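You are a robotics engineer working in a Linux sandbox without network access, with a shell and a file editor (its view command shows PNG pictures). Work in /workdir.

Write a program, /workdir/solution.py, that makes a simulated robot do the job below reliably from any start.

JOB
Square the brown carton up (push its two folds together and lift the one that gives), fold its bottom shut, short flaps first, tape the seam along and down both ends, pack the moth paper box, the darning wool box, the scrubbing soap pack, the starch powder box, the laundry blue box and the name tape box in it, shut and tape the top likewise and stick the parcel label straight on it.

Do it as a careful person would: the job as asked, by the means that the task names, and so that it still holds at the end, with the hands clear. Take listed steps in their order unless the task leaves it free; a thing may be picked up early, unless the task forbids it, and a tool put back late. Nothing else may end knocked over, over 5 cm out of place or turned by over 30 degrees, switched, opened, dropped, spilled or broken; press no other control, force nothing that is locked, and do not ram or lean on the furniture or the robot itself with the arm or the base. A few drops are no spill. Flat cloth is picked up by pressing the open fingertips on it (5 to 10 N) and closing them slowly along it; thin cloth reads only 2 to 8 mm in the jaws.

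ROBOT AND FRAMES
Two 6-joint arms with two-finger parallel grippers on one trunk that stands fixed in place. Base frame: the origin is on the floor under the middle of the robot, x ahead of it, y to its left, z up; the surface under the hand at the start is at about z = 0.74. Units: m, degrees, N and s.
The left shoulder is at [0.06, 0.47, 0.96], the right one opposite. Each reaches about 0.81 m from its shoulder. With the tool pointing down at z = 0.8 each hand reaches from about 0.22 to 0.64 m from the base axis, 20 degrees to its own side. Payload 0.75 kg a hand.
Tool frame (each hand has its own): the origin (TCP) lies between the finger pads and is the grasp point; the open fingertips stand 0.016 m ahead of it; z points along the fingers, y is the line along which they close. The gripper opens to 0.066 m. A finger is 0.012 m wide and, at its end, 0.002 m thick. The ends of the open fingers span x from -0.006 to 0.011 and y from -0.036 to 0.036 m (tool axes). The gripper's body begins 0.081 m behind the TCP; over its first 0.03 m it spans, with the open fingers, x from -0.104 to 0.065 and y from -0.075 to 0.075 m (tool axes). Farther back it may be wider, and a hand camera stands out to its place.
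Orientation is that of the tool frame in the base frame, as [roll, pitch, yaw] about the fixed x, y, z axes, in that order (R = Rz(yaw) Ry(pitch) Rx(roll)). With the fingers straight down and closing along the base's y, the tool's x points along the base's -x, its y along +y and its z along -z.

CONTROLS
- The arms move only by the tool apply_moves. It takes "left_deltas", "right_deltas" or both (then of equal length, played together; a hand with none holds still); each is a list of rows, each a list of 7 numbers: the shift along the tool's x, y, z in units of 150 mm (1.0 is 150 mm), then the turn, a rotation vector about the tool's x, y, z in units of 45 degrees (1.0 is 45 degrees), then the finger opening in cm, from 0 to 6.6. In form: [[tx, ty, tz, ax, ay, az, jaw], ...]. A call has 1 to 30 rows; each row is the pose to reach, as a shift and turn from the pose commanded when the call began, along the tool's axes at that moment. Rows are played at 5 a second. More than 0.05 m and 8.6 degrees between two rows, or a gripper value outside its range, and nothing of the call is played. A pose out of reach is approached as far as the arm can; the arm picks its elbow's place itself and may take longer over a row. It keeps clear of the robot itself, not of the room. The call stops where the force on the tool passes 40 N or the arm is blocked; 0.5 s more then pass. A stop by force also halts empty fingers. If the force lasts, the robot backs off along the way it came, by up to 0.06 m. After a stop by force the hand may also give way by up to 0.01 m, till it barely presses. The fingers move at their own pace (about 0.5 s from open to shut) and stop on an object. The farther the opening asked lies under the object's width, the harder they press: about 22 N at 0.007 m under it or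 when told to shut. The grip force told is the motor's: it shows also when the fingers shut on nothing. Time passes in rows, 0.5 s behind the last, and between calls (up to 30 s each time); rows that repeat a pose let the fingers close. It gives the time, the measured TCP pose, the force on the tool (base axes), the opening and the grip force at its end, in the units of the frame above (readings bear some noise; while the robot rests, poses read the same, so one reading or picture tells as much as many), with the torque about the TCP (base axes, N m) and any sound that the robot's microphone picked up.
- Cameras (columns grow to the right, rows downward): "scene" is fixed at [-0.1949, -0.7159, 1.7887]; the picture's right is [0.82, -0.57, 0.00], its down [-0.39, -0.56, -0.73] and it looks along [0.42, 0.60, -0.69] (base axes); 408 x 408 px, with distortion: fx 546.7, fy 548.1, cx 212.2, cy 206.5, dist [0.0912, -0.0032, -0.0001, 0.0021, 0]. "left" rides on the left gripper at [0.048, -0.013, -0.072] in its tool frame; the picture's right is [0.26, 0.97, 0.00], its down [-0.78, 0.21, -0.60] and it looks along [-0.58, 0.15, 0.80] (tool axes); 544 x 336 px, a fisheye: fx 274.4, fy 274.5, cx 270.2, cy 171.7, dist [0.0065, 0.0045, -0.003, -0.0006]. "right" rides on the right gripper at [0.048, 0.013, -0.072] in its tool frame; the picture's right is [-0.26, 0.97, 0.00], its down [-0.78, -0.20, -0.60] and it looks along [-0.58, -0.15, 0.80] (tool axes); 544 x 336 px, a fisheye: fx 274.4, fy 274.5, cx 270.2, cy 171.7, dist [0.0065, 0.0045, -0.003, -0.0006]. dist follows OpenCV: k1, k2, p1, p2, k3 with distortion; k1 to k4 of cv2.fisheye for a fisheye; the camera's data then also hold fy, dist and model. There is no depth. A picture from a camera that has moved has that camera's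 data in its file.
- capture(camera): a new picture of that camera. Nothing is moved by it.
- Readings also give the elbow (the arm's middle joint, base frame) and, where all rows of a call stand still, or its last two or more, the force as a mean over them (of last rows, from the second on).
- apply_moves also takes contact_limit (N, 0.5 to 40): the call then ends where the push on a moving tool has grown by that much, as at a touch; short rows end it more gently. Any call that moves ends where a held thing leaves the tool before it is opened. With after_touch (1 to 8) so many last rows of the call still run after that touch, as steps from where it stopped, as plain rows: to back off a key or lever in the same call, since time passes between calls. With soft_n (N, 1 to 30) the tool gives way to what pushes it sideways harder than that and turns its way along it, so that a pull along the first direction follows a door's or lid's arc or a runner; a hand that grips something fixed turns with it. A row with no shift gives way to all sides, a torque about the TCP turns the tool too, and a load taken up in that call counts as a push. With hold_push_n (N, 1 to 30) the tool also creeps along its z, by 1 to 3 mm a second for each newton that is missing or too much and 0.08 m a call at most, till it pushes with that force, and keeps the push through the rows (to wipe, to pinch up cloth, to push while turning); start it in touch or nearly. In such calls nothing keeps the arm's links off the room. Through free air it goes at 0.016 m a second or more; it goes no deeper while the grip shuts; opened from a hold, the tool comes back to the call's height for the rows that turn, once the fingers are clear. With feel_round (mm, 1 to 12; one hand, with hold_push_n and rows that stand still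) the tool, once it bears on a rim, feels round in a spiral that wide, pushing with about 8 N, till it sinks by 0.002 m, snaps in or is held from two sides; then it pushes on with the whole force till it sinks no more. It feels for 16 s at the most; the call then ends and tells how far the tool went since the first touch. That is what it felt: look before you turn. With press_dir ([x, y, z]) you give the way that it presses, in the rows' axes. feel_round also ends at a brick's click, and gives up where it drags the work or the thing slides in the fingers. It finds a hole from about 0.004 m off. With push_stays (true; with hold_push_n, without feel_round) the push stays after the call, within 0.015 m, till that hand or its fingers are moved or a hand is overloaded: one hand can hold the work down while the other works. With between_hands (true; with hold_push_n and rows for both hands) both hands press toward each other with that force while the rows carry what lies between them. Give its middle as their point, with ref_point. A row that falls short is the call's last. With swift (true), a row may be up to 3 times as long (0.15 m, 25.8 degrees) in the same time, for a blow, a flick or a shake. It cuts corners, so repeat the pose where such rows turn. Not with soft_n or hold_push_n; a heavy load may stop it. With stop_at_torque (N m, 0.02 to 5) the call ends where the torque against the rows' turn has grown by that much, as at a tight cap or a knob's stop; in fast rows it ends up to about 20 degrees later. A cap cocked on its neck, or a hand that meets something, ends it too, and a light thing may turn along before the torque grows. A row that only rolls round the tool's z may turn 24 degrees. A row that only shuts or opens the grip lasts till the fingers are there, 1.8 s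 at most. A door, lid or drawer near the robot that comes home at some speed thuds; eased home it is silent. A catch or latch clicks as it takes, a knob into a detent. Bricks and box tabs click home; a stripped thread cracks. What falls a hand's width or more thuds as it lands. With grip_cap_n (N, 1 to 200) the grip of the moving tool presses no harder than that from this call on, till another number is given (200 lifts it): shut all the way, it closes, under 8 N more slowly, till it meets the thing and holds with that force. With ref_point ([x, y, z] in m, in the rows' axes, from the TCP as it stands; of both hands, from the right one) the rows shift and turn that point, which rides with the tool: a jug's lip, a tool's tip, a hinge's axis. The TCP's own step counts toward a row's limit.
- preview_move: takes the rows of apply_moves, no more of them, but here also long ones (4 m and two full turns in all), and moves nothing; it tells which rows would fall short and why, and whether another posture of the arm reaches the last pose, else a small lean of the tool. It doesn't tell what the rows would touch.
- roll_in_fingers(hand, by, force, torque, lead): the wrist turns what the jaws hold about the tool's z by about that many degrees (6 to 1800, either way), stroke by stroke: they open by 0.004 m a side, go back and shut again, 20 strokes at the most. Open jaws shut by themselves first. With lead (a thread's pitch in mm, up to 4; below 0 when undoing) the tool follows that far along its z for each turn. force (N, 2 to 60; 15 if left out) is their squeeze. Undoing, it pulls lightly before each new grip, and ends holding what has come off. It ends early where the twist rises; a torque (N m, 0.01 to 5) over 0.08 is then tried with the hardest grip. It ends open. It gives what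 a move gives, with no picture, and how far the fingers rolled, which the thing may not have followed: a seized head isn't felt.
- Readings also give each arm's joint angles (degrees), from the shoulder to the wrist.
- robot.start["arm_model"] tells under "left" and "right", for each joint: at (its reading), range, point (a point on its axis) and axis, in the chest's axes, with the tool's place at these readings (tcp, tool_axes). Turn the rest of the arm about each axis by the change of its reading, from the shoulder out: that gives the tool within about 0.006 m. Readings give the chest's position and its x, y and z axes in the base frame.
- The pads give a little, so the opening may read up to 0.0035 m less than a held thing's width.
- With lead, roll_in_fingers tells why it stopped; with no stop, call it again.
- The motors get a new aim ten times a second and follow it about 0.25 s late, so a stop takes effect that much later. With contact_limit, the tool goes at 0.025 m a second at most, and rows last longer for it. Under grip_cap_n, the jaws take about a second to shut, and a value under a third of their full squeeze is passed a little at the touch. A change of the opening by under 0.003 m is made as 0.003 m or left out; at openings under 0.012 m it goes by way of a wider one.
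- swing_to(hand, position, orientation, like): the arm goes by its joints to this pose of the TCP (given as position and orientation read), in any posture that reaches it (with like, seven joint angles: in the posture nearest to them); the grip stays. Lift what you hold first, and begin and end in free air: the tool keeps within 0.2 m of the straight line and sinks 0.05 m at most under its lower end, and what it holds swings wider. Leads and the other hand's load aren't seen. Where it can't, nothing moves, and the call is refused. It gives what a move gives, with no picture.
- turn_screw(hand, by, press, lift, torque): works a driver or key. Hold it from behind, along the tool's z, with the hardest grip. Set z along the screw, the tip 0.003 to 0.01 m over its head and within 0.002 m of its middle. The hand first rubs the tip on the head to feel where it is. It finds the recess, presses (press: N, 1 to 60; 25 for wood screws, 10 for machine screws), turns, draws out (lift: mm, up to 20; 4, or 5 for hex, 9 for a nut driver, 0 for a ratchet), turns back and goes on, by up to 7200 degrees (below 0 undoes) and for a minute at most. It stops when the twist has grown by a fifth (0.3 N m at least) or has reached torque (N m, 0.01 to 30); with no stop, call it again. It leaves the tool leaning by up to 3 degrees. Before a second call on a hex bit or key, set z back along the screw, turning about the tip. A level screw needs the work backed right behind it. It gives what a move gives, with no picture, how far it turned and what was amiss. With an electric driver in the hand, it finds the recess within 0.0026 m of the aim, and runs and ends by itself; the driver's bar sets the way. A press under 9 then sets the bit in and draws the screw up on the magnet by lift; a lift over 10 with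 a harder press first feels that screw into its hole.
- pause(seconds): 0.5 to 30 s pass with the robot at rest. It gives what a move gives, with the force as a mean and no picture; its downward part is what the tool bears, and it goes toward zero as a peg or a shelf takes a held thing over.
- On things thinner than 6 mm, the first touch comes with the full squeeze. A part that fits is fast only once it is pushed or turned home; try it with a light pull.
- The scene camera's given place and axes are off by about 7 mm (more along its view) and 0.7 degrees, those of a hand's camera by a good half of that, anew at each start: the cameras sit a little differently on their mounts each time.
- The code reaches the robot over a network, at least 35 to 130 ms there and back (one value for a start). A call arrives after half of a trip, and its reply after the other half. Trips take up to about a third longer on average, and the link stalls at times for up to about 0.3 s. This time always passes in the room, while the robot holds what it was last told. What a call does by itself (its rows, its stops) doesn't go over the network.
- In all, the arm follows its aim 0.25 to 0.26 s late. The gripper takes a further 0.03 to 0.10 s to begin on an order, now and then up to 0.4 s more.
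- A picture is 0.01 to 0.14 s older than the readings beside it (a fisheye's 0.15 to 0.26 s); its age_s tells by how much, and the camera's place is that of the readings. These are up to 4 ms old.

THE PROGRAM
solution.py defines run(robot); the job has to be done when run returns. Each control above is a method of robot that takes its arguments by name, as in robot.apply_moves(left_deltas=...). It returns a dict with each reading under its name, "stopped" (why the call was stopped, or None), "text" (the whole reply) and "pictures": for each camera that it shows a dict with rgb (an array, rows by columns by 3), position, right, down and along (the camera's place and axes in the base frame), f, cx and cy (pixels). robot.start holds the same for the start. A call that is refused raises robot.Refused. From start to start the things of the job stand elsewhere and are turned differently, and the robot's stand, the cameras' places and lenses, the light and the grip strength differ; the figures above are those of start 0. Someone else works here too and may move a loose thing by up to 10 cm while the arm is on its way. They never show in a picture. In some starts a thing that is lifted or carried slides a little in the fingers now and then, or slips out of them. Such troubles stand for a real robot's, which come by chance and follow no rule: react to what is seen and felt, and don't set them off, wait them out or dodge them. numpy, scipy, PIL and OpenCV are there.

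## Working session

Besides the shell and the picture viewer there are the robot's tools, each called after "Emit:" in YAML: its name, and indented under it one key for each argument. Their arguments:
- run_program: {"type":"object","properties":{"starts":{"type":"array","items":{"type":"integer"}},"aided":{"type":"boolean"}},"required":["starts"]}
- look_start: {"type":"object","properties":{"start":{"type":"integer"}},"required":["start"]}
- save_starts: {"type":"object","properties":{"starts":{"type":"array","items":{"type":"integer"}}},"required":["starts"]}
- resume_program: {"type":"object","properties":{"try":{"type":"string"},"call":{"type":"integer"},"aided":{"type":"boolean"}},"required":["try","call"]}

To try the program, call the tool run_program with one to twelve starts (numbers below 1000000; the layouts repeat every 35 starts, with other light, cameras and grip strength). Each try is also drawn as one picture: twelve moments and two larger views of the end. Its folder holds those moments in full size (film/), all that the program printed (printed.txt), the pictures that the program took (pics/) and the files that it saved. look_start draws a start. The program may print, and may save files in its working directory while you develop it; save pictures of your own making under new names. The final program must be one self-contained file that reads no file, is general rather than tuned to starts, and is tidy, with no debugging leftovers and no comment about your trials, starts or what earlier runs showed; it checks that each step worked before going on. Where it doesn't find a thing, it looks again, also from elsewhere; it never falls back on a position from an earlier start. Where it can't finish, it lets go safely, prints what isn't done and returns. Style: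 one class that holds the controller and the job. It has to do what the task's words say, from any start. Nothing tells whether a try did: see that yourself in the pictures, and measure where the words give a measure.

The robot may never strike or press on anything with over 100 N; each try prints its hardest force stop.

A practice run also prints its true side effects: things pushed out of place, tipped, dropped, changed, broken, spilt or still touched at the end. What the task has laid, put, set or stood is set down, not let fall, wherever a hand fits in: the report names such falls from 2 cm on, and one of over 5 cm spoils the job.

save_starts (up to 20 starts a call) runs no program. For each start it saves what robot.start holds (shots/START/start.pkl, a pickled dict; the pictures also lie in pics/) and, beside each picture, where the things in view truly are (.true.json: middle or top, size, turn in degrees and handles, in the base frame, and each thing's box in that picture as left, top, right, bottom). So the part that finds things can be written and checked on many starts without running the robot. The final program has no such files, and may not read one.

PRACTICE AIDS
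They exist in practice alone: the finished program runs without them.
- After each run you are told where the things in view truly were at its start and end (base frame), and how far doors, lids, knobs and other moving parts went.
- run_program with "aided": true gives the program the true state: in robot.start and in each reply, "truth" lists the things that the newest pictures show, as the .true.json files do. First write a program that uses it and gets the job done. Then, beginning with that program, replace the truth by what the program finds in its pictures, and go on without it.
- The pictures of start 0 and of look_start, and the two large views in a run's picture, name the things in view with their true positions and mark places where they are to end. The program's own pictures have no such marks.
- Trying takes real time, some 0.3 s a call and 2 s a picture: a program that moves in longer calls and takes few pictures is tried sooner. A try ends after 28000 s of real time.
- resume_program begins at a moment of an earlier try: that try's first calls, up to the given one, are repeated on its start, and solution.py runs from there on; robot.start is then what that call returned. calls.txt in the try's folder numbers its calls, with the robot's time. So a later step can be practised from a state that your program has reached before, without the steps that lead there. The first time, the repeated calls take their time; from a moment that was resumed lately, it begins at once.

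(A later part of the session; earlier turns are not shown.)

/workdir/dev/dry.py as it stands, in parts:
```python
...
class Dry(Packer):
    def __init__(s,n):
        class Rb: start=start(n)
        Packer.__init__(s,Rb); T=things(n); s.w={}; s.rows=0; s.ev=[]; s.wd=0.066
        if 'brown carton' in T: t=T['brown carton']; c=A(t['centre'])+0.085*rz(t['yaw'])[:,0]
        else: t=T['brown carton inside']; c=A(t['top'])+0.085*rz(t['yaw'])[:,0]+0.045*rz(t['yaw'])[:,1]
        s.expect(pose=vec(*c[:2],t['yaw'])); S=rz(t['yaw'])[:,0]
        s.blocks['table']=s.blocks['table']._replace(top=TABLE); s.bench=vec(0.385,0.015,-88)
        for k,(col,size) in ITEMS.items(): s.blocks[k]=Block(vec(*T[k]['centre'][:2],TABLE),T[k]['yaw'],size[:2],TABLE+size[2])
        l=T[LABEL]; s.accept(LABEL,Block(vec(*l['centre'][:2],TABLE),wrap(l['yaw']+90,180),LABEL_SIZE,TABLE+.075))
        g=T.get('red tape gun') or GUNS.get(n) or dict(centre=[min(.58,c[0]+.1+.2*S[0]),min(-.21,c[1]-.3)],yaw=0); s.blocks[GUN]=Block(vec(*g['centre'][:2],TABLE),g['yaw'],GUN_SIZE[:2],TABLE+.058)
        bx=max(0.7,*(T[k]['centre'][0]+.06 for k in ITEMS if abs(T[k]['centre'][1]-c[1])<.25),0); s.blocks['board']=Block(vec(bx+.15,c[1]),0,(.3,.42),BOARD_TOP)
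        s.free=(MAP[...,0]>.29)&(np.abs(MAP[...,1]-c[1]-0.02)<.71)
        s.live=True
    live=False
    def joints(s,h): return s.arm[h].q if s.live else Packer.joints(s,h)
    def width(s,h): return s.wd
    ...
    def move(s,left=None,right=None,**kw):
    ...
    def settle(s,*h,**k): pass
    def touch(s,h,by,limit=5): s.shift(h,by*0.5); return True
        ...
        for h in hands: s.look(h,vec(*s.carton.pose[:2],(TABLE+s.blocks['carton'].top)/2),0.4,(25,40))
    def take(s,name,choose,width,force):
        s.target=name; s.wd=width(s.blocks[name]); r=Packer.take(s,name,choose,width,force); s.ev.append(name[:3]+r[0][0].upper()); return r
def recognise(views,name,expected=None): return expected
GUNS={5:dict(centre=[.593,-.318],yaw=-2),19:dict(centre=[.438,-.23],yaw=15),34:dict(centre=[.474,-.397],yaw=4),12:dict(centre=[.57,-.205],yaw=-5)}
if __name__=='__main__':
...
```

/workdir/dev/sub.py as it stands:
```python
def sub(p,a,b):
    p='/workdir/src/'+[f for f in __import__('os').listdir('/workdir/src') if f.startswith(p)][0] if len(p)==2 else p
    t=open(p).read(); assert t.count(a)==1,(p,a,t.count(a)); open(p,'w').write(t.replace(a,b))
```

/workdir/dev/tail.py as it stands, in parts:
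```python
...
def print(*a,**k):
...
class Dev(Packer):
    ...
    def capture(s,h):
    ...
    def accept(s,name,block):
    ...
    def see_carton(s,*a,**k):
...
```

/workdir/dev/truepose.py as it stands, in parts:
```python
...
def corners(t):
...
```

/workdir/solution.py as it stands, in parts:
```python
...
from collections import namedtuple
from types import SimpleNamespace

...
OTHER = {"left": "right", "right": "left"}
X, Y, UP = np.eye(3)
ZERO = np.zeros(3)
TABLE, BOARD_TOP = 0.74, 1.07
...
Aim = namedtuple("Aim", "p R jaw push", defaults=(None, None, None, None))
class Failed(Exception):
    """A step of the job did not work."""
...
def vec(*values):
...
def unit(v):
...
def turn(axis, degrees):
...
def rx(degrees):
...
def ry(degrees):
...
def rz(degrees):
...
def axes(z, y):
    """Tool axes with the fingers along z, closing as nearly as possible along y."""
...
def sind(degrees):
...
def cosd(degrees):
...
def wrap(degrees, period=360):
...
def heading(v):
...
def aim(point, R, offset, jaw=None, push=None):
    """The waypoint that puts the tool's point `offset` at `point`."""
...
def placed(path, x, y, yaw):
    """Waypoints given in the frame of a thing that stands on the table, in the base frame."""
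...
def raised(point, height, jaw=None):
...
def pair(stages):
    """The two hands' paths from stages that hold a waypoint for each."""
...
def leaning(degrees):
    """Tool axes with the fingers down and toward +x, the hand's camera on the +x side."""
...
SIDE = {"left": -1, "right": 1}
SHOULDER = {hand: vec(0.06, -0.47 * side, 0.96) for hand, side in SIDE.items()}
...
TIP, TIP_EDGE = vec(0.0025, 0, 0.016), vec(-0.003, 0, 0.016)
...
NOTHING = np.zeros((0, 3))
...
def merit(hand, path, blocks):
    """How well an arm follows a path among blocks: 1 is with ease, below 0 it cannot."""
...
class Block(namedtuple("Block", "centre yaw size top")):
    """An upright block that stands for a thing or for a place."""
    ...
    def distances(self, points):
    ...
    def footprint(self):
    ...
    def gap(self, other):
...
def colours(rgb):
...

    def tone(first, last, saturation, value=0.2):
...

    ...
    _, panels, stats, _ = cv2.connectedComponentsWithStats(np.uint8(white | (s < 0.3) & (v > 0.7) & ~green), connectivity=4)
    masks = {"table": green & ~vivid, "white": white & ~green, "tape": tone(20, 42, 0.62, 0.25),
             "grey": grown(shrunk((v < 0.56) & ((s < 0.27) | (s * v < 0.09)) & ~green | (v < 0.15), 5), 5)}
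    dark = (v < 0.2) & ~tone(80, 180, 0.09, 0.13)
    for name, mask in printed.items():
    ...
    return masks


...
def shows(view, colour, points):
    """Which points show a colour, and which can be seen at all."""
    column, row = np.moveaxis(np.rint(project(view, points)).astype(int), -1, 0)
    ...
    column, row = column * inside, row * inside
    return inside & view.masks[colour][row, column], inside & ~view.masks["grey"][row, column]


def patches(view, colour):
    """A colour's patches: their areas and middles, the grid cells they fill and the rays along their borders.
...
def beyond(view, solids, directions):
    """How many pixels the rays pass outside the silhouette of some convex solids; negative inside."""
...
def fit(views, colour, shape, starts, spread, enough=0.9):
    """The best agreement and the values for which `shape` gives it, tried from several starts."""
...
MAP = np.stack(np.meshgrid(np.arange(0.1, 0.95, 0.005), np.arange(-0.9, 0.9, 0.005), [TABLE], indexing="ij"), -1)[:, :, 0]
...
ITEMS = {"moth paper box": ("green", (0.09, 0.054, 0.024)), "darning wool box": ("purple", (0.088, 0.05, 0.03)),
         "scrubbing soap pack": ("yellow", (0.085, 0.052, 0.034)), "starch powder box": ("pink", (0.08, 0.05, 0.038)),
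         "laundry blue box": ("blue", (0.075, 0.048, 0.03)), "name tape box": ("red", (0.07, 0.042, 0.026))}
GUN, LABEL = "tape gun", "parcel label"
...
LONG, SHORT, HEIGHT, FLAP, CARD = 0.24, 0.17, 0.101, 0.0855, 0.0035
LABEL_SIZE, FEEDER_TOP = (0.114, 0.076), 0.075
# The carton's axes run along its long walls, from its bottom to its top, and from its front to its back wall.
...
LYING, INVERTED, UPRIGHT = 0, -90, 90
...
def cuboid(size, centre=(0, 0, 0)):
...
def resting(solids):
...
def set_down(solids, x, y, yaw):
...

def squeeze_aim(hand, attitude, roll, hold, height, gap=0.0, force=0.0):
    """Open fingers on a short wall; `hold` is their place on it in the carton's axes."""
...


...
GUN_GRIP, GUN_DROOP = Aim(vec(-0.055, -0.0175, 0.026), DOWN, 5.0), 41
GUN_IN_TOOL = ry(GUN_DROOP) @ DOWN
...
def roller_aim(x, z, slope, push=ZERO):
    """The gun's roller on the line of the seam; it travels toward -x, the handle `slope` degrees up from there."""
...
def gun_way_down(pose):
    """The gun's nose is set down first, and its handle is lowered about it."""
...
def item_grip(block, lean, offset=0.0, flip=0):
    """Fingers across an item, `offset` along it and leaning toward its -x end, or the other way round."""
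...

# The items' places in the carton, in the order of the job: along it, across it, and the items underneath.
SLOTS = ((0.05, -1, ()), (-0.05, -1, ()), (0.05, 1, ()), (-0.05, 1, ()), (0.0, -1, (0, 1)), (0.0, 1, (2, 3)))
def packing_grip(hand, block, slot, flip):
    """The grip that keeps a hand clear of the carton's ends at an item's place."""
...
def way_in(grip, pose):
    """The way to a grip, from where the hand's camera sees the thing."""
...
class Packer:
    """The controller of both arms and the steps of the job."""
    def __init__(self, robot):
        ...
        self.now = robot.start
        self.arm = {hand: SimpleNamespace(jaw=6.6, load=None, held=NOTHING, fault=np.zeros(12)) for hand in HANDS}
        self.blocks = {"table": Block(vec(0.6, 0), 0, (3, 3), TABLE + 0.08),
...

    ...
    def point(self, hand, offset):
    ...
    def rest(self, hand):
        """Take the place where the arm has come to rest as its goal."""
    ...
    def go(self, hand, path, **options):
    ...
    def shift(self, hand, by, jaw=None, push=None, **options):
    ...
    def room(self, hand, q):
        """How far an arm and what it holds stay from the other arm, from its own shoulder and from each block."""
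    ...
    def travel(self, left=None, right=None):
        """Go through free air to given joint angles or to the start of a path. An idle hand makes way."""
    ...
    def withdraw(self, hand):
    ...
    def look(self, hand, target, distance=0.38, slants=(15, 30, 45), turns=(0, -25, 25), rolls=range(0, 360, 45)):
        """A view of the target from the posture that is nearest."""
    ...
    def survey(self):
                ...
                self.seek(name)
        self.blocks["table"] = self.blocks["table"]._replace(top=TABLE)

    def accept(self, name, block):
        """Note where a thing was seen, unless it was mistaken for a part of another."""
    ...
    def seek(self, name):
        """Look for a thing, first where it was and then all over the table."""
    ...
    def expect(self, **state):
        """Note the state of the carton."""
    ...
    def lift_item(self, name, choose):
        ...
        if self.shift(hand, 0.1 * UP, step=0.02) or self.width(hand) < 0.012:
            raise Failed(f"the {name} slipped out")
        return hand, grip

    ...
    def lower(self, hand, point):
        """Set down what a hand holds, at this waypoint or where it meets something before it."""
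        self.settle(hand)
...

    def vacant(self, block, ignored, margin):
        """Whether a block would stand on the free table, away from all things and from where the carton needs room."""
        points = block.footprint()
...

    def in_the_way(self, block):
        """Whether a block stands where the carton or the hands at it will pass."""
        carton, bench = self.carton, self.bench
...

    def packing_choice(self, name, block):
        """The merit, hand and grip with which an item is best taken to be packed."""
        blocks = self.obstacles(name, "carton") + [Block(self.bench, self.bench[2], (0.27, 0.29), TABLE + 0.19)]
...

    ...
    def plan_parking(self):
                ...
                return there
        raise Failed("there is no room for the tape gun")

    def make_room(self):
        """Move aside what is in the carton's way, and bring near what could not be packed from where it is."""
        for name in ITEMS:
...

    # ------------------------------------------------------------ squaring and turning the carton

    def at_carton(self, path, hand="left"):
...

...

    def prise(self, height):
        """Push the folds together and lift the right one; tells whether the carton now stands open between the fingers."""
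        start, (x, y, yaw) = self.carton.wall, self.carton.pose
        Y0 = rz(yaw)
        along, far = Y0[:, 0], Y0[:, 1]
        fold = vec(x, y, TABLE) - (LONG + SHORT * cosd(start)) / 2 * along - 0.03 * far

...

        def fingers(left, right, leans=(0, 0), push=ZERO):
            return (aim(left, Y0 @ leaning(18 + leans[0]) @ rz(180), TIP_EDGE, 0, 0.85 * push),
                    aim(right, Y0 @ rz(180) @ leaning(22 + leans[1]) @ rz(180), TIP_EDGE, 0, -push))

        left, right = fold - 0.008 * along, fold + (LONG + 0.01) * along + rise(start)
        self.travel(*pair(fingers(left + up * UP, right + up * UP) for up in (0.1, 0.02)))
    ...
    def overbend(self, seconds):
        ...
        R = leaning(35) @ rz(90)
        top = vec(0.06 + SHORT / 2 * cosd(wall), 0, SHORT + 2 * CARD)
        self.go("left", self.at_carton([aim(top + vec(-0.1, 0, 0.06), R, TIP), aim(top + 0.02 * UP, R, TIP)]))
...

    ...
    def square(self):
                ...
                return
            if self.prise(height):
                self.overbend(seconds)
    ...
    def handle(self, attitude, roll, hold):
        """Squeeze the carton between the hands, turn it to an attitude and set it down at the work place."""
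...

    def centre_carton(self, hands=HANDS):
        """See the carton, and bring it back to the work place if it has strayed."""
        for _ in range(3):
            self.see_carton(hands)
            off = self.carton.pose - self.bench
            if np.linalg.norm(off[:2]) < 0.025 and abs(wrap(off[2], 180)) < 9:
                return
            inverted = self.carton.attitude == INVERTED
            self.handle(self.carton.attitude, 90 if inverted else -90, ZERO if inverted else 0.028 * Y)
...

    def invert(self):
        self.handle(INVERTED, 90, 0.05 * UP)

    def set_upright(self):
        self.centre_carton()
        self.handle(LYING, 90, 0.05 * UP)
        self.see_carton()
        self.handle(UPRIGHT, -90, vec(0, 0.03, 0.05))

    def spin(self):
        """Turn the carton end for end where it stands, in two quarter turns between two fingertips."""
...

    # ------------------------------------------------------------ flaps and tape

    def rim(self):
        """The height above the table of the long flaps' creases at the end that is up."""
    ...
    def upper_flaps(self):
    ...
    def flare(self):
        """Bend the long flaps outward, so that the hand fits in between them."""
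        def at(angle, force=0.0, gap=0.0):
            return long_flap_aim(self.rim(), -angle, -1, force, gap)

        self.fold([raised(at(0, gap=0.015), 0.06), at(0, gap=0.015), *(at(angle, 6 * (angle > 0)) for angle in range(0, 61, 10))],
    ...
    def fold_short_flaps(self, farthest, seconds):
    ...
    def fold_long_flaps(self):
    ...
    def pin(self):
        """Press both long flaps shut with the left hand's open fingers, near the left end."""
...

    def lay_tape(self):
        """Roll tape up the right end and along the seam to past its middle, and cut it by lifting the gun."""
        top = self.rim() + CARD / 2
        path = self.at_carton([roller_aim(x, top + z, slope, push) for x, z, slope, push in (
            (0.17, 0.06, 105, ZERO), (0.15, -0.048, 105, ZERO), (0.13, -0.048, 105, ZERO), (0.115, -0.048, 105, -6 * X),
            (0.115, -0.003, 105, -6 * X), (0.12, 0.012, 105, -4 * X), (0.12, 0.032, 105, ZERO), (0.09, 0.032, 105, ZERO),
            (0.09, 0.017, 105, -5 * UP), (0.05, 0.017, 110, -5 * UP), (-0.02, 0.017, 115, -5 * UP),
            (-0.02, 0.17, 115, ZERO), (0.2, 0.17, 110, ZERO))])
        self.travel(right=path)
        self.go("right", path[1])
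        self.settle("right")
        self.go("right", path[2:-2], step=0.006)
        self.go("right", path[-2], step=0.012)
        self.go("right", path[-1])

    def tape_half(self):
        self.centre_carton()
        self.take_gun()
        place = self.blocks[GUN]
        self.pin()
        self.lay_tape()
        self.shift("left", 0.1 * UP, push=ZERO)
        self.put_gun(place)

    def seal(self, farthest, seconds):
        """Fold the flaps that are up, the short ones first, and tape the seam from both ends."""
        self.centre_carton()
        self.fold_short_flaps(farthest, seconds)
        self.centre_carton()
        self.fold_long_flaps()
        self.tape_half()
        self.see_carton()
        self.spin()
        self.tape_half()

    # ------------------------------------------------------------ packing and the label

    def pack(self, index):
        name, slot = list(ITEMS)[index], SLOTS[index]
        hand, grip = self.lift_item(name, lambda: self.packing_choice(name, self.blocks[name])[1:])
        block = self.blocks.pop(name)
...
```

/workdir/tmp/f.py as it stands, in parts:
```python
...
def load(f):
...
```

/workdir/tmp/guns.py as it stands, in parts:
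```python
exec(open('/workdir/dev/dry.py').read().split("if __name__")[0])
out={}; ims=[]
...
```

```bash
cd /workdir
python3 - <<'E'
exec(open('dev/sub.py').read())
# ---- camera: keep the saturation
sub('20','''    masks = {"table": green & ~vivid, "white": white & ~green, "tape": tone(20, 42, 0.62, 0.25),
''','''    masks = {"table": green & ~vivid, "white": white & ~green, "saturation": s,
''')
sub('20','''    """Which points show a colour, and which can be seen at all."""''','''    """How much of a colour the points show, and which of them can be seen at all."""''')
sub('20','''return inside & view.masks[colour][row, column], inside''','''return inside * view.masks[colour][row, column], inside''')
# ---- poses
sub('35','''def squeeze_aim(''','''def fold_aims(yaw, left, right, leans=(0, 0), push=ZERO):
    """The shut fingertips at these points of the base frame, at the two folds of the flat carton."""
    return (aim(left, rz(yaw) @ leaning(18 + leans[0]) @ rz(180), TIP_EDGE, 0, 0.85 * push),
            aim(right, rz(yaw + 180) @ leaning(22 + leans[1]) @ rz(180), TIP_EDGE, 0, -push))


def squeeze_aim(''')
sub('35','''# The items' places''','''def rake_way(block, side, lean, pull):
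    """The open fingers hook behind one long side of an item and pull it."""
    R = rz(90 * side) @ leaning(lean) @ rz(180)
    top, jaw = block.top - TABLE, 100 * block.size[0] - 3.5
    behind = block.size[1] / 2 + 0.01 + 0.012 * np.tan(np.radians(lean + 12))
    return placed([aim(vec(0, side * y, top + z), R, TIP, jaw) for y, z in (
        (0, 0.08), (behind, 0.02), (behind, -0.009), (behind - 0.008 - pull, -0.009), (behind - pull, 0.06))], *block.pose)


def label_way_off(skew, pitch, roll):
    """Fingers above and below the label's free end, at its middle or, skewed, at a corner, and the way off the feeder."""
    pinch = aim(vec(-0.045, -0.0006 * skew, FEEDER_TOP), rz(skew) @ ry(pitch) @ axes(X, roll * UP), TIP, 2.4 / cosd(pitch - 20))
    return [pinch._replace(p=pinch.p + by) for by in (-0.035 * rz(skew) @ X, ZERO, vec(-0.03, 0, 0.01), vec(-0.03, 0, 0.08))]


def label_way_down(skew, roll):
    """The label's hanging end meets the carton's top first, and the rest is lowered about it."""
    R = ry(22 + abs(skew) / 5) @ rz(skew) @ axes(X, roll * UP)
    return [aim(vec(0.057 - 0.102 * cosd(angle), -0.0006 * skew, SHUT_HEIGHT + 0.102 * sind(angle) + up), R, TIP, 0)
            for angle, up in ((36, 0.04), (36, 0.005), (30, 0), (20, 0), (10, 0), (4, 0))]


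# The items' places''')
sub('30','''LABEL_SIZE, FEEDER_TOP =''','''SHUT_HEIGHT = HEIGHT + 2 * CARD
LABEL_SIZE, FEEDER_TOP =''')
sub('40','SimpleNamespace(jaw=6.6, load=None, held=NOTHING, fault=np.zeros(12))','SimpleNamespace(jaw=6.6, load=None, held=NOTHING, put_back=None, fault=np.zeros(12))')
t=open('src/60_job.py').read()
a=t.index("    # ------------------------------------------------------------ squaring and turning"); b=t.index("    # ------------------------------------------------------------ flaps and tape"); c=t.index("    # ------------------------------------------------------------ packing and the label")
open('src/62_square.py','w').write('\n'+t[a:b].rstrip()+'\n'); open('src/64_seal.py','w').write('\n'+t[b:c].rstrip()+'\n')
E
cat > src/60_job.py <<'E'

    # ------------------------------------------------------------ taking and putting down

    def obstacles(self, *ignored):
        return [block for name, block in self.blocks.items() if name not in ignored]

    def insist(self, step, *arguments, tries=5):
        """Do a step, and after a mishap do it again."""
        for left in reversed(range(tries)):
            try:
                return step(*arguments)
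            except Failed as trouble:
                if not left:
                    raise
                print(f"Trying again: {trouble}.")
                self.let_go()

    def let_go(self):
        """Stop pressing, lift the hands and put back what they hold."""
        for hand, arm in self.arm.items():
            self.rest(hand)
            if arm.p[2] < TABLE + 0.25:
                self.shift(hand, 0.08 * UP - 0.03 * arm.R[:, 2] * (1, 1, 0), step=0.015)
        for hand, arm in self.arm.items():
            if arm.put_back and self.width(hand) > 0.012:
                arm.put_back()
            arm.held, arm.load, arm.put_back = NOTHING, None, None

    def confirm(self, name, hand):
        """Measure a thing from where the hand is; it has to be about where it was planned for."""
        before = self.blocks[name]
        if not self.accept(name, recognise([self.capture(hand)], name, before)):
            self.seek(name)
        block = self.blocks[name]
        if np.linalg.norm(block.centre - before.centre) > 0.025 or abs(wrap(block.yaw - before.yaw)) > 12 or block.size != before.size:
            raise Failed(f"the {name} has moved")
        return block

    def take(self, name, hand, grip, width, force):
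        self.withdraw(OTHER[hand])
        self.travel(**{hand: [point._replace(jaw=6.6) for point in way_in(grip, self.blocks[name].pose)]})
        _, above, there = way_in(grip, self.confirm(name, hand).pose)
        self.go(hand, above)
        self.settle(hand)
        if self.go(hand, there, step=0.005, contact_limit=12):
            raise Failed(f"the fingers met something beside the {name}")
        self.settle(hand)
        self.grip(hand, 0, 8, grip_cap_n=force)
        if abs(self.width(hand) - width) > 0.006:
            self.grip(hand, grip.jaw)
            raise Failed(f"the {name} was not gripped")

    def check_hold(self, hand, name):
        if self.width(hand) < 0.012:
            raise Failed(f"the {name} slipped out")

    def release(self, hand, jaw):
        self.grip(hand, jaw)
        arm = self.arm[hand]
        arm.held, arm.load, arm.put_back = NOTHING, None, None

    def lower(self, hand, point):
        """Set down what a hand holds, at this waypoint or where it meets something before it."""
        self.settle(hand)
        self.go(hand, point._replace(jaw=None), step=0.005, contact_limit=7)

    def take_item(self, name, hand, grip):
        self.take(name, hand, grip, self.blocks[name].size[1], 10)
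        block, arm = self.blocks[name], self.arm[hand]
        height = block.top - TABLE
        arm.held = (cuboid((*block.size, height), UP * height / 2) - grip.p) @ grip.R
        arm.put_back = lambda: self.put_item(name, hand, grip, block)
        self.shift(hand, 0.1 * UP, step=0.02)
        self.check_hold(hand, name)

    def put_item(self, name, hand, grip, block):
        high, _, there = path = way_in(grip._replace(jaw=0), block.pose)
        self.travel(**{hand: path})
        self.go(hand, [path[1], raised(there, 0.012)])
        self.check_hold(hand, name)
        self.lower(hand, raised(there, -0.002))
        self.release(hand, grip.jaw)
        self.go(hand, [raised(there, 0.035, grip.jaw), raised(high, 0, grip.jaw)])
        self.blocks[name] = block

    def take_gun(self):
        self.take(GUN, "right", GUN_GRIP, 0.021, 200)
        block, arm = self.blocks[GUN], self.arm["right"]
        arm.load = 3.5, 0.085 * GUN_IN_TOOL[:, 0]
        arm.held = vec((0.2, 0, 0), (0.2, -0.04, 0), (0.1, 0.07, 0), (0.1, -0.045, 0), (-0.1, 0, 0)) @ GUN_IN_TOOL.T
        arm.put_back = lambda: self.put_gun(block)
        if not self.shift("right", 0.05 * UP, step=0.006):
            self.shift("right", 0.16 * UP, step=0.012)
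        self.check_hold("right", GUN)

    def put_gun(self, block):
        path = gun_way_down(block.pose)
        self.travel(right=path)
        self.go("right", path[1])
        self.check_hold("right", GUN)
        self.settle("right")
        self.go("right", path[2:], step=0.01)
        self.release("right", GUN_GRIP.jaw)
        self.shift("right", 0.12 * UP)
        self.blocks[GUN] = block

    # ------------------------------------------------------------ making room

    def in_the_way(self, block):
        """Whether a block stands where the carton or the hands at it will pass."""
        carton, bench = self.carton, self.bench
        places = [Block(bench, bench[2], (0.36, 0.34), TABLE), Block(bench, bench[2], (0.54, 0.12), TABLE)]
        if carton.attitude == LYING and carton.wall < 45:
            middle, yaw = vec(*carton.pose[:2], 0), self.squaring_yaw()
            if yaw != carton.pose[2]:
                places += [Block(middle, between, (0.5, 0.29), TABLE) for between in np.linspace(carton.pose[2], yaw, 4)]
            squared = vec(*(middle - 0.02 * rz(yaw)[:, 0])[:2], yaw)
            places.append(Block(middle - 0.025 * rz(yaw)[:, 1], yaw, (0.52, 0.09), TABLE))
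            places += [Block(pose, pose[2], (0.29, 0.3), TABLE) for pose in np.linspace(squared, bench, 5)]
        return any(block.gap(place) < 0 for place in places)

    def vacant(self, block, ignored, margin):
        """Whether a block would stand on the free table, away from all things and from where the carton needs room."""
        points = block.footprint()
        cells = np.rint((points[:, :2] - MAP[0, 0, :2]) / 0.005).astype(int)
        return ((cells >= 0).all() and (cells < MAP.shape[:2]).all() and self.free[tuple(cells.T)].mean() > 0.9
                and all(other.distances(points).min() > margin for other in self.obstacles("table", ignored))
                and not self.in_the_way(block))

    def packing_choice(self, name, block):
        """The merit, hand and grip with which an item is best taken to be packed."""
        blocks = self.obstacles(name, "carton") + [Block(self.bench, self.bench[2], (0.27, 0.29), TABLE + 0.19)]
        slot = SLOTS[list(ITEMS).index(name)]
        grips = [(hand, packing_grip(hand, block, slot, flip)) for hand in HANDS for flip in (0, 180)]
        return max(((merit(hand, way_in(grip, block.pose), blocks), hand, grip) for hand, grip in grips),
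                   key=lambda option: option[0])

    def plan_move(self, name):
        """A hand, a grip and a place for an item from which it is easy to pack; None if there are none."""
        block, blocks = self.blocks[name], self.obstacles(name)
        grips = [(merit(hand, way_in(grip, block.pose), blocks) - abs(lean) / 200 + 5 * offset, hand, grip)
                 for hand in HANDS for lean in range(-45, 61, 15) for offset in (0, -0.02) for flip in (0, 180)
                 for grip in [item_grip(block, lean, offset, flip)]]
        grips = [option[1:] for option in sorted(grips, key=lambda option: -option[0])[:4] if option[0] > 0]
        places = [vec(x, y, TABLE) for x in np.arange(0.3, 0.67, 0.03) for y in np.arange(-0.66, 0.7, 0.03)]
        places.sort(key=lambda place: np.linalg.norm(place - vec(0.45, np.copysign(0.42, place[1]), TABLE)) + (place[1] < 0))
        for margin, (hand, grip), place in itertools.product((0.05, 0.03), grips, places):
            for turned in (0, -30, 30, -60, 60, 90, -90) if np.linalg.norm(place - SHOULDER[hand]) < 0.7 else ():
                there = block._replace(centre=place, yaw=heading(place - SHOULDER[hand]) + turned - heading(-grip.R[:, 0]))
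                if (self.vacant(there, name, margin) and merit(hand, way_in(grip, there.pose), blocks) > 0.7
                        and self.packing_choice(name, there)[0] > 0.8):
                    return hand, grip, there
        return None

    def plan_rake(self, name):
        """A hand, a side, a lean and a length for pulling an item toward the hand's shoulder; None if there are none."""
        block, blocks = self.blocks[name], self.obstacles(name)
        for lean, hand in itertools.product((15, 22, 29, 36, 43, 50), HANDS):
            away = (block.centre - SHOULDER[hand]) * (1, 1, 0)
            outward = unit(away) @ rz(block.yaw)[:, 1]
            side, pull = np.sign(outward), np.clip((np.linalg.norm(away) - 0.565) / max(abs(outward), 0.5), 0.03, 0.13)
            swept = block._replace(centre=block.centre - side * pull / 2 * rz(block.yaw)[:, 1], size=np.add(block.size, (0, pull)))
            if (merit(hand, rake_way(block, side, lean, pull), blocks) > 0.2
                    and all(swept.gap(other) > 0 for other in self.obstacles(name, "table", *ITEMS))):
                return hand, side, lean, pull
        return None

    def rake(self, name, hand, side, lean, pull):
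        self.look(hand, self.blocks[name].centre, 0.3)
        block = self.confirm(name, hand)
        path = rake_way(block, side, lean, pull)
        self.travel(**{hand: path})
        self.go(hand, path[1])
        self.settle(hand)
        if not self.go(hand, path[2], step=0.005, contact_limit=10):
            self.go(hand, path[3], step=0.006, contact_limit=18)
        self.shift(hand, path[4].p - path[3].p)
        self.blocks[name] = block._replace(centre=block.centre - side * pull * rz(block.yaw)[:, 1])
        self.seek(name)

    def ready(self, name):
        block = self.blocks[name]
        return not self.in_the_way(block) and self.packing_choice(name, block)[0] > 0.4

    def improve(self, name):
        """Move an item to a better place, or pull it nearer; tells whether there was a way to."""
        plan = self.plan_move(name)
        if plan:
            self.take_item(name, *plan[:2])
            self.put_item(name, *plan)
            return True
        plan = self.plan_rake(name)
        if plan:
            self.rake(name, *plan)
        return bool(plan)

    def park_gun(self):
        """Move the gun to the nearest place that is out of the way."""
        gun, blocks = self.blocks[GUN], self.obstacles(GUN)
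        options = [gun._replace(centre=vec(x, y, TABLE), yaw=yaw) for x in np.arange(0.3, 0.7, 0.03)
                   for y in np.arange(-0.75, -0.2, 0.03) for yaw in range(-105, 76, 15)]
        options.sort(key=lambda there: np.linalg.norm(there.centre - gun.centre) + abs(there.yaw - gun.yaw) / 600)
        for margin, there in itertools.product((0.03, 0.015), options):
            if self.vacant(there, GUN, margin) and merit("right", gun_way_down(there.pose), blocks) > 0.5:
                self.take_gun()
                self.put_gun(there)
                return
        raise Failed("there is no room for the tape gun")

    def make_room(self):
        """Move aside what is in the carton's way, and bring near what could not be packed from where it is."""
        if self.in_the_way(self.blocks[GUN]):
            self.park_gun()
        for _ in range(18):
            names = sorted((name for name in ITEMS if name in self.blocks and not self.ready(name)),
                           key=lambda name: np.linalg.norm(self.blocks[name].centre - SHOULDER["left"]))
            if not any(map(self.improve, names)):
                return
E
cat > src/66_pack.py <<'E'

    # ------------------------------------------------------------ packing

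    def contains(self, views, name):
        """Whether an item's colour shows inside the open carton."""
        inside = set_down([resting(cuboid((LONG - 0.02, SHORT - 0.02, 0.04)))], *self.carton.pose)
        opening = set_down([cuboid((LONG, SHORT, 0.001), HEIGHT * UP)], *self.carton.pose)
        return sum((patches(view, ITEMS[name][0]).cells & (beyond(view, inside, view.rays) < 0)
                    & (beyond(view, opening, view.rays) < 0)).sum() for view in views) > 20

    def put_in(self, name):
        if not self.ready(name):
            self.make_room()
        easy, hand, grip = self.packing_choice(name, self.blocks[name])
        if easy < 0:
            raise Failed(f"the {name} is out of reach")
        self.take_item(name, hand, grip)
        block, slot, side = self.blocks[name], SLOTS[list(ITEMS).index(name)], -SIDE[hand]
        height = block.top - TABLE
        floor = 2 * CARD + max([list(ITEMS.values())[under][1][2] for under in slot[2]], default=0)
        along, row, flip = side * slot[0], side * slot[1], rz(heading(-grip.R[:, 0]))

        def at(x, y, z, tilt):
            turned = rx(tilt * row) @ flip
            return self.at_carton(Aim(vec(x, y * row, z) + turned @ (grip.p - UP * height / 2), turned @ grip.R), hand)

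        z = floor + block.size[1] / 2 * sind(20) + height / 2 * cosd(20)
        path = [at(0.4 * along - 0.07, 0, 0.24, 0), at(0.4 * along - 0.02, 0.01, 0.225, 5), at(0.4 * along, 0.025, 0.16, 15),
                at(along, 0.04, z + 0.04, 20), at(along, 0.04, z + 0.012, 20), at(along, 0.04, z, 20)]
        self.travel(**{hand: path})
        self.check_hold(hand, name)
        self.go(hand, path[1:5], step=0.015)
        self.lower(hand, path[5])
        self.release(hand, 100 * block.size[1] + 0.9)
        self.go(hand, path[3::-1], step=0.015)

    def pack(self):
        """Put the items in, one after the other, and see each lie inside."""
        views = self.centre_carton()
        for name in ITEMS:
            tries = 0
            while name in self.blocks and not self.contains(views, name):
                if tries == 2:
                    raise Failed(f"the {name} is not in the carton")
                self.put_in(name)
                views, tries = self.centre_carton(), tries + 1
            self.blocks.pop(name, None)

    # ------------------------------------------------------------ the label

    def label_place(self):
        """Where the label belongs: along the seam on the near flap, its gripped end to the right."""
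        x, y, yaw = self.carton.pose
        return vec(*(rz(yaw) @ vec(0.04, -0.042, 0))[:2] + (x, y), yaw + 180)

    def plan_label(self):
        """The plainest pinch that both takes the label off the feeder and lays it on the carton."""
        below = self.blocks["carton"]._replace(top=TABLE + SHUT_HEIGHT - 0.012)
        pinches = itertools.product((0, 15, -15, 30, -30, 45, -45), (20, 30, 40, 50), (1, -1))
        pinches = sorted(pinches, key=lambda pinch: abs(pinch[0]) / 1.5 + pinch[1])
        for least, (skew, pitch, roll) in itertools.product((0.5, 0), pinches):
            if (merit("right", placed(label_way_off(skew, pitch, roll), *self.blocks[LABEL].pose), self.obstacles(LABEL, "feeder")) > least
                    and merit("right", placed(label_way_down(skew, roll), *self.label_place()), [below, *self.obstacles("carton")]) > least):
                return skew, pitch, roll
        raise Failed("the label is out of reach")

    def take_label(self):
        self.withdraw("left")
        self.seek(LABEL)
        skew, pitch, roll = self.plan_label()
        before, pinch, *away = path = placed(label_way_off(skew, pitch, roll), *self.blocks[LABEL].pose)
        self.travel(right=[raised(before, 0.06), *path])
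        self.go("right", before)
        self.settle("right")
        self.go("right", pinch, step=0.006)
        self.settle("right")
        self.grip("right", 0, 6, grip_cap_n=200)
        self.arm["right"].held = vec(*itertools.product((-0.04, 0.04), (-0.03 * roll,), (0.12,)))
        self.go("right", away[0]._replace(jaw=0), step=0.005)
        self.go("right", away[1]._replace(jaw=0), step=0.01)
        return label_way_down(skew, roll)

    def see_label(self, held):
        """How far the label, held above its place or lying on it, is off that place: x and y in its axes, and its turn."""
        x, y, yaw = self.label_place()
        view = self.look("left", vec(x, y, TABLE + SHUT_HEIGHT + 0.06 * held), 0.28, (20, 35))
        grip = vec(0.057 - 0.102 * cosd(36), 0, SHUT_HEIGHT + 0.102 * sind(36) + 0.04) if held else vec(-0.045, 0, SHUT_HEIGHT)

        def shape(off):
            sheet = cuboid((*LABEL_SIZE, 0.0005), 0.045 * X) @ ry(off[3]).T + grip
            return set_down([sheet @ rz(off[2]).T + (*off[:2], 0)], x, y, yaw)

        score, off = fit([view], "white", shape, [vec(0, 0, turned, 36 * held) for turned in (0, -20, 20)],
                         vec(0.015, 0.015, 12, 8 if held else 0.5))
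        if score < 0.65:
            raise Failed("the label is not " + ("in the fingers" if held else "on the carton"))
        return off[:3]

    def rub(self, strokes):
        """Press the label on with the left fingertips; each stroke is (from, to, across) in the label's axes."""
        def at(x, y, up=0.0, force=0.0):
            return placed(aim(vec(x, y, SHUT_HEIGHT + 0.002 + up), rz(180) @ leaning(30), TIP, 0, -force * UP), *self.label_place())

        for start, end, y in strokes:
            self.go("left", at(start, y, 0.015))
            self.settle("left")
            self.go("left", [at(start, y), at(start, y, -0.003, 7), at(end, y, -0.003, 7)], step=0.008)

    def stick_label(self):
        self.see_carton()
        path, (x, y, yaw) = self.take_label(), self.label_place()
        self.travel(right=placed(path, x, y, yaw))
        self.settle("right")
        off = self.see_label(held=True)
        path = placed(path, *(vec(x, y, 0) - rz(yaw - off[2]) @ vec(*off[:2], 0))[:2], yaw - off[2])
        self.go("right", path[0])
        self.settle("right")
        self.go("right", path[1:], step=0.006)
        self.travel(left=[placed(aim(vec(0.05, 0, SHUT_HEIGHT + 0.05), rz(180) @ leaning(30), TIP, 0), x, y, yaw)])
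        self.rub([(0.04, -0.01, 0)])
        self.release("right", 0.8)
        back = -unit(path[-1].R[:, 2] * (1, 1, 0))
        self.shift("right", 0.03 * back, step=0.005)
        self.shift("right", 0.08 * back + 0.06 * UP)
        self.shift("left", 0.03 * UP, push=ZERO)
        for across in (0.022, -0.022):
            self.rub([(0.048, -0.05, across)])
            self.shift("left", 0.03 * UP, push=ZERO)
        self.shift("left", 0.06 * UP)
        self.withdraw("right")
        if abs(self.see_label(held=False)[2]) > 5:
            print("The label is not straight.")

    # ------------------------------------------------------------ the job

    def return_gun(self):
        """Put the gun back where it was found; the parcel makes way if it has to."""
        home = self.gun_home
        if home.gap(self.blocks["carton"]) < 0.04:
            self.bench = self.bench + (0, 0.08, 0)
            self.centre_carton()
        for _ in range(3):
            self.seek(GUN)
            gun = self.blocks[GUN]
            if np.linalg.norm(gun.centre - home.centre) < 0.025 and abs(wrap(gun.yaw - home.yaw)) < 12:
                return
            self.take_gun()
            self.put_gun(home)
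        raise Failed("the tape gun is not back in its place")

    def run(self):
        steps = [("find the things", self.survey), ("make room", self.make_room), ("square the carton", self.square),
                 ("turn it bottom up", self.invert), ("fold the bottom", self.fold_flaps), ("tape the bottom", self.tape),
                 ("turn it upright", self.set_upright), ("spread its flaps", self.flare), ("pack it", self.pack),
                 ("fold the top", self.fold_flaps), ("tape the top", self.tape), ("stick the label on", self.stick_label),
                 ("put the tape gun back", self.return_gun)]
        try:
            while steps:
                self.insist(steps[0][1])
                steps.pop(0)
        except (Failed, self.robot.Refused) as trouble:
            print(f"Stopped: {trouble}. Not done: {', '.join(name for name, _ in steps)}.")
        self.finish()

    def finish(self):
        """Let go of everything and take the hands away."""
        for step in (self.let_go, lambda: self.withdraw("left"), lambda: self.withdraw("right")):
            try:
                step()
            except (Failed, self.robot.Refused) as trouble:
                print(f"While clearing the hands: {trouble}.")
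E
cat > src/90_run.py <<'E'


def run(robot):
    Packer(robot).run()
E
python3 - <<'E'
exec(open('dev/sub.py').read())
sub('50','''        self.blocks["table"] = self.blocks["table"]._replace(top=TABLE)
''','''        self.blocks["table"] = self.blocks["table"]._replace(top=TABLE)
        self.gun_home = self.blocks[GUN]
''')
# ---- squaring
sub('62','''    def prise(self, height):''','''    def squaring_yaw(self):
        """The direction in which the flat carton has to lie for both hands to reach its folds."""
        yaw = self.carton.pose[2]
        return yaw if -110 < yaw < -68 else np.clip(yaw, -98, -80)

    def twist_flat(self):
        """Turn the flat carton where it lies, by pushing its folds at opposite corners."""
        (x, y, start), goal = self.carton.pose, self.squaring_yaw()
        heights = np.full(2, TABLE)

        def stage(yaw, gap, up):
            reach = rz(yaw) @ vec(-(LONG + SHORT) / 2 - gap, np.copysign(0.1, start - goal), 0)
            return fold_aims(yaw, vec(x, y, heights[0] + up) + reach, vec(x, y, heights[1] + up) - reach, (-10, -10))

        self.travel(*pair([stage(start, 0.015, 0.1), stage(start, 0.015, 0), stage(goal, 0, 0)]))
        self.move(*stage(start, 0.015, 0.02))
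        self.settle(*HANDS)
        for index, hand in enumerate(HANDS):
            self.touch(hand, -0.035 * UP)
            heights[index] = self.point(hand, TIP_EDGE)[2]
        self.move(*stage(start, 0.015, 0.003))
        self.settle(*HANDS)
        self.move(*pair(stage(yaw, 0, 0.003) for yaw in np.linspace(start, goal, 6)), step=0.006)
        self.move(*pair([stage(goal, 0.012, 0.01), stage(goal, 0.012, 0.1)]))
        self.expect(pose=vec(x, y, goal))

    def prise(self, height):''')
sub('62','''        Y0 = rz(yaw)
        along, far = Y0[:, 0], Y0[:, 1]
''','''        along, far, _ = rz(yaw).T
''')
sub('62','''        def fingers(left, right, leans=(0, 0), push=ZERO):
            return (aim(left, Y0 @ leaning(18 + leans[0]) @ rz(180), TIP_EDGE, 0, 0.85 * push),
                    aim(right, Y0 @ rz(180) @ leaning(22 + leans[1]) @ rz(180), TIP_EDGE, 0, -push))

''','''        fingers = partial(fold_aims, yaw)
''')
sub('00','from types import','from functools import partial\nfrom types import')
sub('62','''            if self.prise(height):''','''            if self.carton.wall < 8 and self.squaring_yaw() != self.carton.pose[2]:
                self.twist_flat()
            elif self.prise(height):''')
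sub('62','''        top = vec(0.06 + SHORT / 2 * cosd(wall), 0, SHORT + 2 * CARD)''','''        top = vec(0.06 + SHORT / 2 * cosd(wall), -0.02, SHORT + 2 * CARD)''')
sub('62','''        """See the carton, and bring it back to the work place if it has strayed."""
        for _ in range(3):
            self.see_carton(hands)''','''        """See the carton, and bring it back to the work place if it has strayed; gives the views."""
        for _ in range(3):
            views = self.see_carton()''')
sub('62','def centre_carton(self, hands=HANDS):','def centre_carton(self):')
sub('62','''abs(wrap(off[2], 180)) < 9:
                return
''','''abs(wrap(off[2], 180)) < 9:
                return views
''')
sub('62','''    def invert(self):
        self.handle(INVERTED, 90, 0.05 * UP)

    def set_upright(self):
        self.centre_carton()
        self.handle(LYING, 90, 0.05 * UP)
        self.see_carton()
        self.handle(UPRIGHT, -90, vec(0, 0.03, 0.05))
''','''    def invert(self):
        self.handle(INVERTED, 90, 0.05 * UP)

    def set_upright(self):
        if self.carton.attitude == INVERTED:
            self.centre_carton()
            self.handle(LYING, 90, 0.05 * UP)
        self.see_carton()
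        self.handle(UPRIGHT, -90, vec(0, 0.03, 0.05))
''')
# ---- sealing
t=open('src/64_seal.py').read(); t=t[:t.index('    def lay_tape(self):')]+'''    def lay_tape(self):
        """Roll tape up the right end and along the seam to past its middle, and cut it by lifting the gun."""
        def at(x, z, slope=105, push=ZERO):
            return self.at_carton(roller_aim(x, self.rim() + CARD / 2 + z, slope, push))

        over = [at(0.122, 0.012, push=-4 * X), at(0.122, 0.03), at(0.095, 0.03), at(0.095, 0.01, push=-5 * UP),
                at(0.05, 0.008, 110, -5 * UP), at(-0.02, 0.008, 115, -5 * UP)]
        self.travel(right=[at(0.17, 0.06), at(0.15, -0.048), *over])
        for x in (0.126, 0.12, 0.132):
            self.check_hold("right", GUN)
            self.go("right", at(0.15, -0.048))
            self.settle("right")
            self.heard = []
            self.go("right", [at(0.14, -0.048), at(x, -0.048, push=-6 * X)], step=0.006)
            self.go("right", at(x, -0.006, push=-6 * X), step=0.005)
            if "rip" in " ".join(self.heard):
                break
            self.go("right", at(0.15, -0.006))
        self.go("right", over, step=0.006)
        self.go("right", at(-0.02, 0.17, 115), step=0.012)
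        self.go("right", at(0.2, 0.17, 110))

    def taped(self):
        """Whether tape shows on the right end and along the right half of the seam."""
        top, pose = self.rim() + CARD / 2, self.carton.pose
        wall = [(LONG / 2 + CARD, 0, top - down) for down in np.linspace(0.01, 0.035, 6)]
        seam = [(x, 0, top) for x in np.linspace(-0.005, 0.11, 16)]
        view = self.look("right", set_down([vec(0.08, 0, top)], *pose)[0], 0.3, (45, 55), (0, 20, 40))
        for line in (wall, seam):
            points = set_down([np.add(line, y * Y) for y in (-0.009, 0.009, -0.055, 0.055)], *pose)
            saturation, seen = shows(view, "saturation", points)
            if not seen[2:].any() or np.mean(seen[:2] & (saturation[:2] > np.median(saturation[2:][seen[2:]]) + 0.1)) < 0.85:
                return False
        return True

    def tape_half(self):
        self.centre_carton()
        self.take_gun()
        place = self.blocks[GUN]
        self.pin()
        self.lay_tape()
        self.shift("left", 0.1 * UP, push=ZERO)
        self.put_gun(place)
        self.see_carton()
        if not self.taped():
            raise Failed("the tape is not all there")

    def tape(self):
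        """Tape the seam with two strips that overlap in its middle, each from one end of the carton."""
        self.insist(self.tape_half)
        self.spin()
        self.insist(self.tape_half)
        self.upper_flaps()[:] = 90

    def fold_flaps(self):
        """Fold the flaps that are up, the short ones first."""
        self.centre_carton()
        self.fold_short_flaps(*((148, 4) if self.carton.attitude == INVERTED else (130, 25)))
        self.centre_carton()
        self.fold_long_flaps()
'''
t=t.replace('''        """Bend the long flaps outward, so that the hand fits in between them."""
''','''        """Bend the long flaps outward, so that the hand fits in between them."""
        self.centre_carton()

''')
open('src/64_seal.py','w').write(t)
sub('dev/dry.py','''    def take(s,name,choose,width,force):
        s.target=name; s.wd=width(s.blocks[name]); r=Packer.take(s,name,choose,width,force); s.ev.append(name[:3]+r[0][0].upper()); return r''','''    def take(s,name,hand,grip,width,force):
        s.target=name; s.wd=width; Packer.take(s,name,hand,grip,width,force); s.ev.append(name[:3]+hand[0].upper())
    def rake(s,name,*a): s.target=name; s.ev.append('RAKE-%s-%s%d-%d'%(name[:3],a[0][0],a[2],a[3]*1000)); Packer.rake(s,name,*a)
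    def twist_flat(s): s.ev.append('TWIST'); Packer.twist_flat(s)
    def make_room(s):
        Packer.make_room(s); s.ev+=['NOTREADY-'+n[:3] for n in ITEMS if n in s.blocks and not s.ready(n)]
    def taped(s): s.look("right", set_down([vec(0.08, 0, s.rim())], *s.carton.pose)[0], 0.3, (45, 55), (0, 20, 40)); return True
    done=()
    def contains(s,v,name): return name in s.done
    def put_in(s,name): Packer.put_in(s,name); s.done+=(name,)
    def see_label(s,held): s.look("left", vec(*s.label_place()[:2], TABLE + SHUT_HEIGHT + 0.06 * held), 0.28, (20, 35)); return ZERO
    def plan_label(s): r=Packer.plan_label(s); s.ev.append('L%d/%d/%d'%r); s.target=LABEL; return r''')
sub('dev/dry.py','''GUNS={5:''','''GUNS={int(k):v for k,v in json.load(open('/workdir/dev/guns.json')).items()}|{8:dict(centre=[.44,-.24],yaw=2),5:''')
sub('dev/dry.py','''19:dict(centre=[.438,-.23],yaw=15),''','''19:dict(centre=[.438,-.21],yaw=15),''')
sub('dev/dry.py','''        s.live=True
''','''        s.live=True; s.gun_home=s.blocks[GUN]
''')
E
cat > dev/mk.sh <<'E'
#!/bin/bash
# src/*.py + practice subclass + helper experiments + stdin -> solution.py
cd /workdir; cat src/*.py dev/tail.py dev/exp.py - > solution.py; python3 -c "import solution"
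E
(python3 dev/dry.py make_room,square,invert $(seq 0 17) > tmp/d1.txt 2>&1 & python3 dev/dry.py make_room,square,invert $(seq 18 34) > tmp/d2.txt 2>&1; wait); cat tmp/d1.txt tmp/d2.txt | cut -c1-330
```

```text
0 2s tapR scrL staL TWIST park_gun/take_gun:r-table=-100 park_gun/put_gun:r-table=-105 put_gun/release:r-table=-105
1 1s scrL darL NOTREADY-nam square/prise:r-tape g=-2
2 1s tapR NOTREADY-nam park_gun/take_gun:r-table=-100 park_gun/put_gun:r-table=-105 put_gun/release:r-table=-105
3 1s tapR scrL park_gun/take_gun:r-table=-100 park_gun/put_gun:r-table=-105 put_gun/release:r-table=-105
4 1s tapR namL RAKE-mot-l43-104 park_gun/take_gun:r-table=-100 park_gun/put_gun:r-table=-105 put_gun/release:r-table=-105 square/prise:r-tape g=-2
5 1s tapR darL staL park_gun/take_gun:r-table=-100 park_gun/put_gun:r-table=-105 put_gun/release:r-table=-105
6 2s tapR NOTREADY-nam park_gun/take_gun:r-table=-100 park_gun/put_gun:r-table=-105 put_gun/release:r-table=-105
7 2s tapR scrL darL staL namL park_gun/take_gun:r-table=-100 park_gun/put_gun:r-table=-105 put_gun/release:r-table=-105 square/prise:r-tape g=-2
8 1s tapR scrL NOTREADY-mot park_gun/take_gun:r-table=-100 park_gun/put_gun:r-table=-105 put_gun/release:r-table=-105
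9 2s tapR scrL namL park_gun/take_gun:r-table=-100 park_gun/put_gun:r-table=-105 put_gun/release:r-table=-105
10 2s tapR staL park_gun/take_gun:r-table=-100 park_gun/put_gun:r-table=-105 put_gun/release:r-table=-105
11 1s tapR park_gun/take_gun:r-table=-100 park_gun/put_gun:r-table=-105 put_gun/release:r-table=-105
12 1s tapR park_gun/take_gun:r-table=-100 park_gun/put_gun:r-table=-105 put_gun/release:r-table=-105
13 2s tapR scrL namL RAKE-mot-l29-66 park_gun/take_gun:r-table=-100 park_gun/put_gun:r-table=-105 put_gun/release:r-table=-105
14 4s tapR staL scrL lauL RAKE-mot-l36-88 motL NOTREADY-nam park_gun/take_gun:r-table=-100 park_gun/put_gun:r-table=-105 put_gun/release:r-table=-105 improve/take_item:l-scrubb=-6
15 1s tapR namL NOTREADY-mot park_gun/take_gun:r-table=-100 park_gun/put_gun:r-table=-105 put_gun/release:r-table=-105 square/prise:r-tape g=-2
16 1s tapR staL park_gun/take_gun:r-table=-100 park_gun/put_gun:r-table=-105 put_gun/release:r-table=-105 square/prise:r-tape g=-2
17 1s tapR scrL park_gun/take_gun:r-table=-100 park_gun/put_gun:r-table=-105 put_gun/release:r-table=-105 square/prise:r-tape g=-2
18 2s tapR scrL staL park_gun/take_gun:r-table=-100 park_gun/put_gun:r-table=-105 put_gun/release:r-table=-105 square/prise:r-tape g=-2
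19 2s tapR scrL namL motL TWIST park_gun/take_gun:r-table=-100 park_gun/put_gun:r-table=-105 put_gun/release:r-table=-105 twist_flat/twist_flat:r-tape g=-1
20 2s tapR scrL staL RAKE-dar-l15-30 park_gun/take_gun:r-table=-100 park_gun/put_gun:r-table=-105 put_gun/release:r-table=-105
21 2s scrL namL motL staL square/prise:r-tape g=-2
22 2s tapR scrL RAKE-nam-l50-95 namL park_gun/take_gun:r-table=-100 park_gun/put_gun:r-table=-105 put_gun/release:r-table=-105 square/prise:r-tape g=-2
23 1s tapR scrL park_gun/take_gun:r-table=-100 park_gun/put_gun:r-table=-105 put_gun/release:r-table=-105
24 1s tapR namL park_gun/take_gun:r-table=-100 park_gun/put_gun:r-table=-105 put_gun/release:r-table=-105
25 1s tapR scrL NOTREADY-mot park_gun/take_gun:r-table=-100 park_gun/put_gun:r-table=-105 put_gun/release:r-table=-105 square/prise:r-tape g=-2
26 1s tapR park_gun/take_gun:r-table=-100 park_gun/put_gun:r-table=-105 put_gun/release:r-table=-105
27 2s tapR scrL staL TWIST park_gun/take_gun:r-table=-100 park_gun/put_gun:r-table=-105 put_gun/release:r-table=-105 square/prise:r-tape g=-2
28 2s tapR scrL namL TWIST park_gun/take_gun:r-table=-100 park_gun/put_gun:r-table=-105 put_gun/release:r-table=-105 square/prise:r-tape g=-2
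29 1s tapR darL NOTREADY-mot park_gun/take_gun:r-table=-100 park_gun/put_gun:r-table=-105 put_gun/release:r-table=-105 square/prise:r-tape g=-2
30 1s tapR scrL NOTREADY-sta park_gun/take_gun:r-table=-100 park_gun/put_gun:r-table=-105 put_gun/release:r-table=-105 square/prise:r-tape g=-2
31 1s tapR scrL park_gun/take_gun:r-table=-100 park_gun/put_gun:r-table=-105 put_gun/release:r-table=-105
32 1s FAILED there is no room for the tape gun
33 1s tapR scrL NOTREADY-dar park_gun/take_gun:r-table=-100 park_gun/put_gun:r-table=-105 put_gun/release:r-table=-105
34 2s tapR lauL darL NOTREADY-nam park_gun/take_gun:r-table=-100 park_gun/put_gun:r-table=-105 put_gun/release:r-table=-105
```

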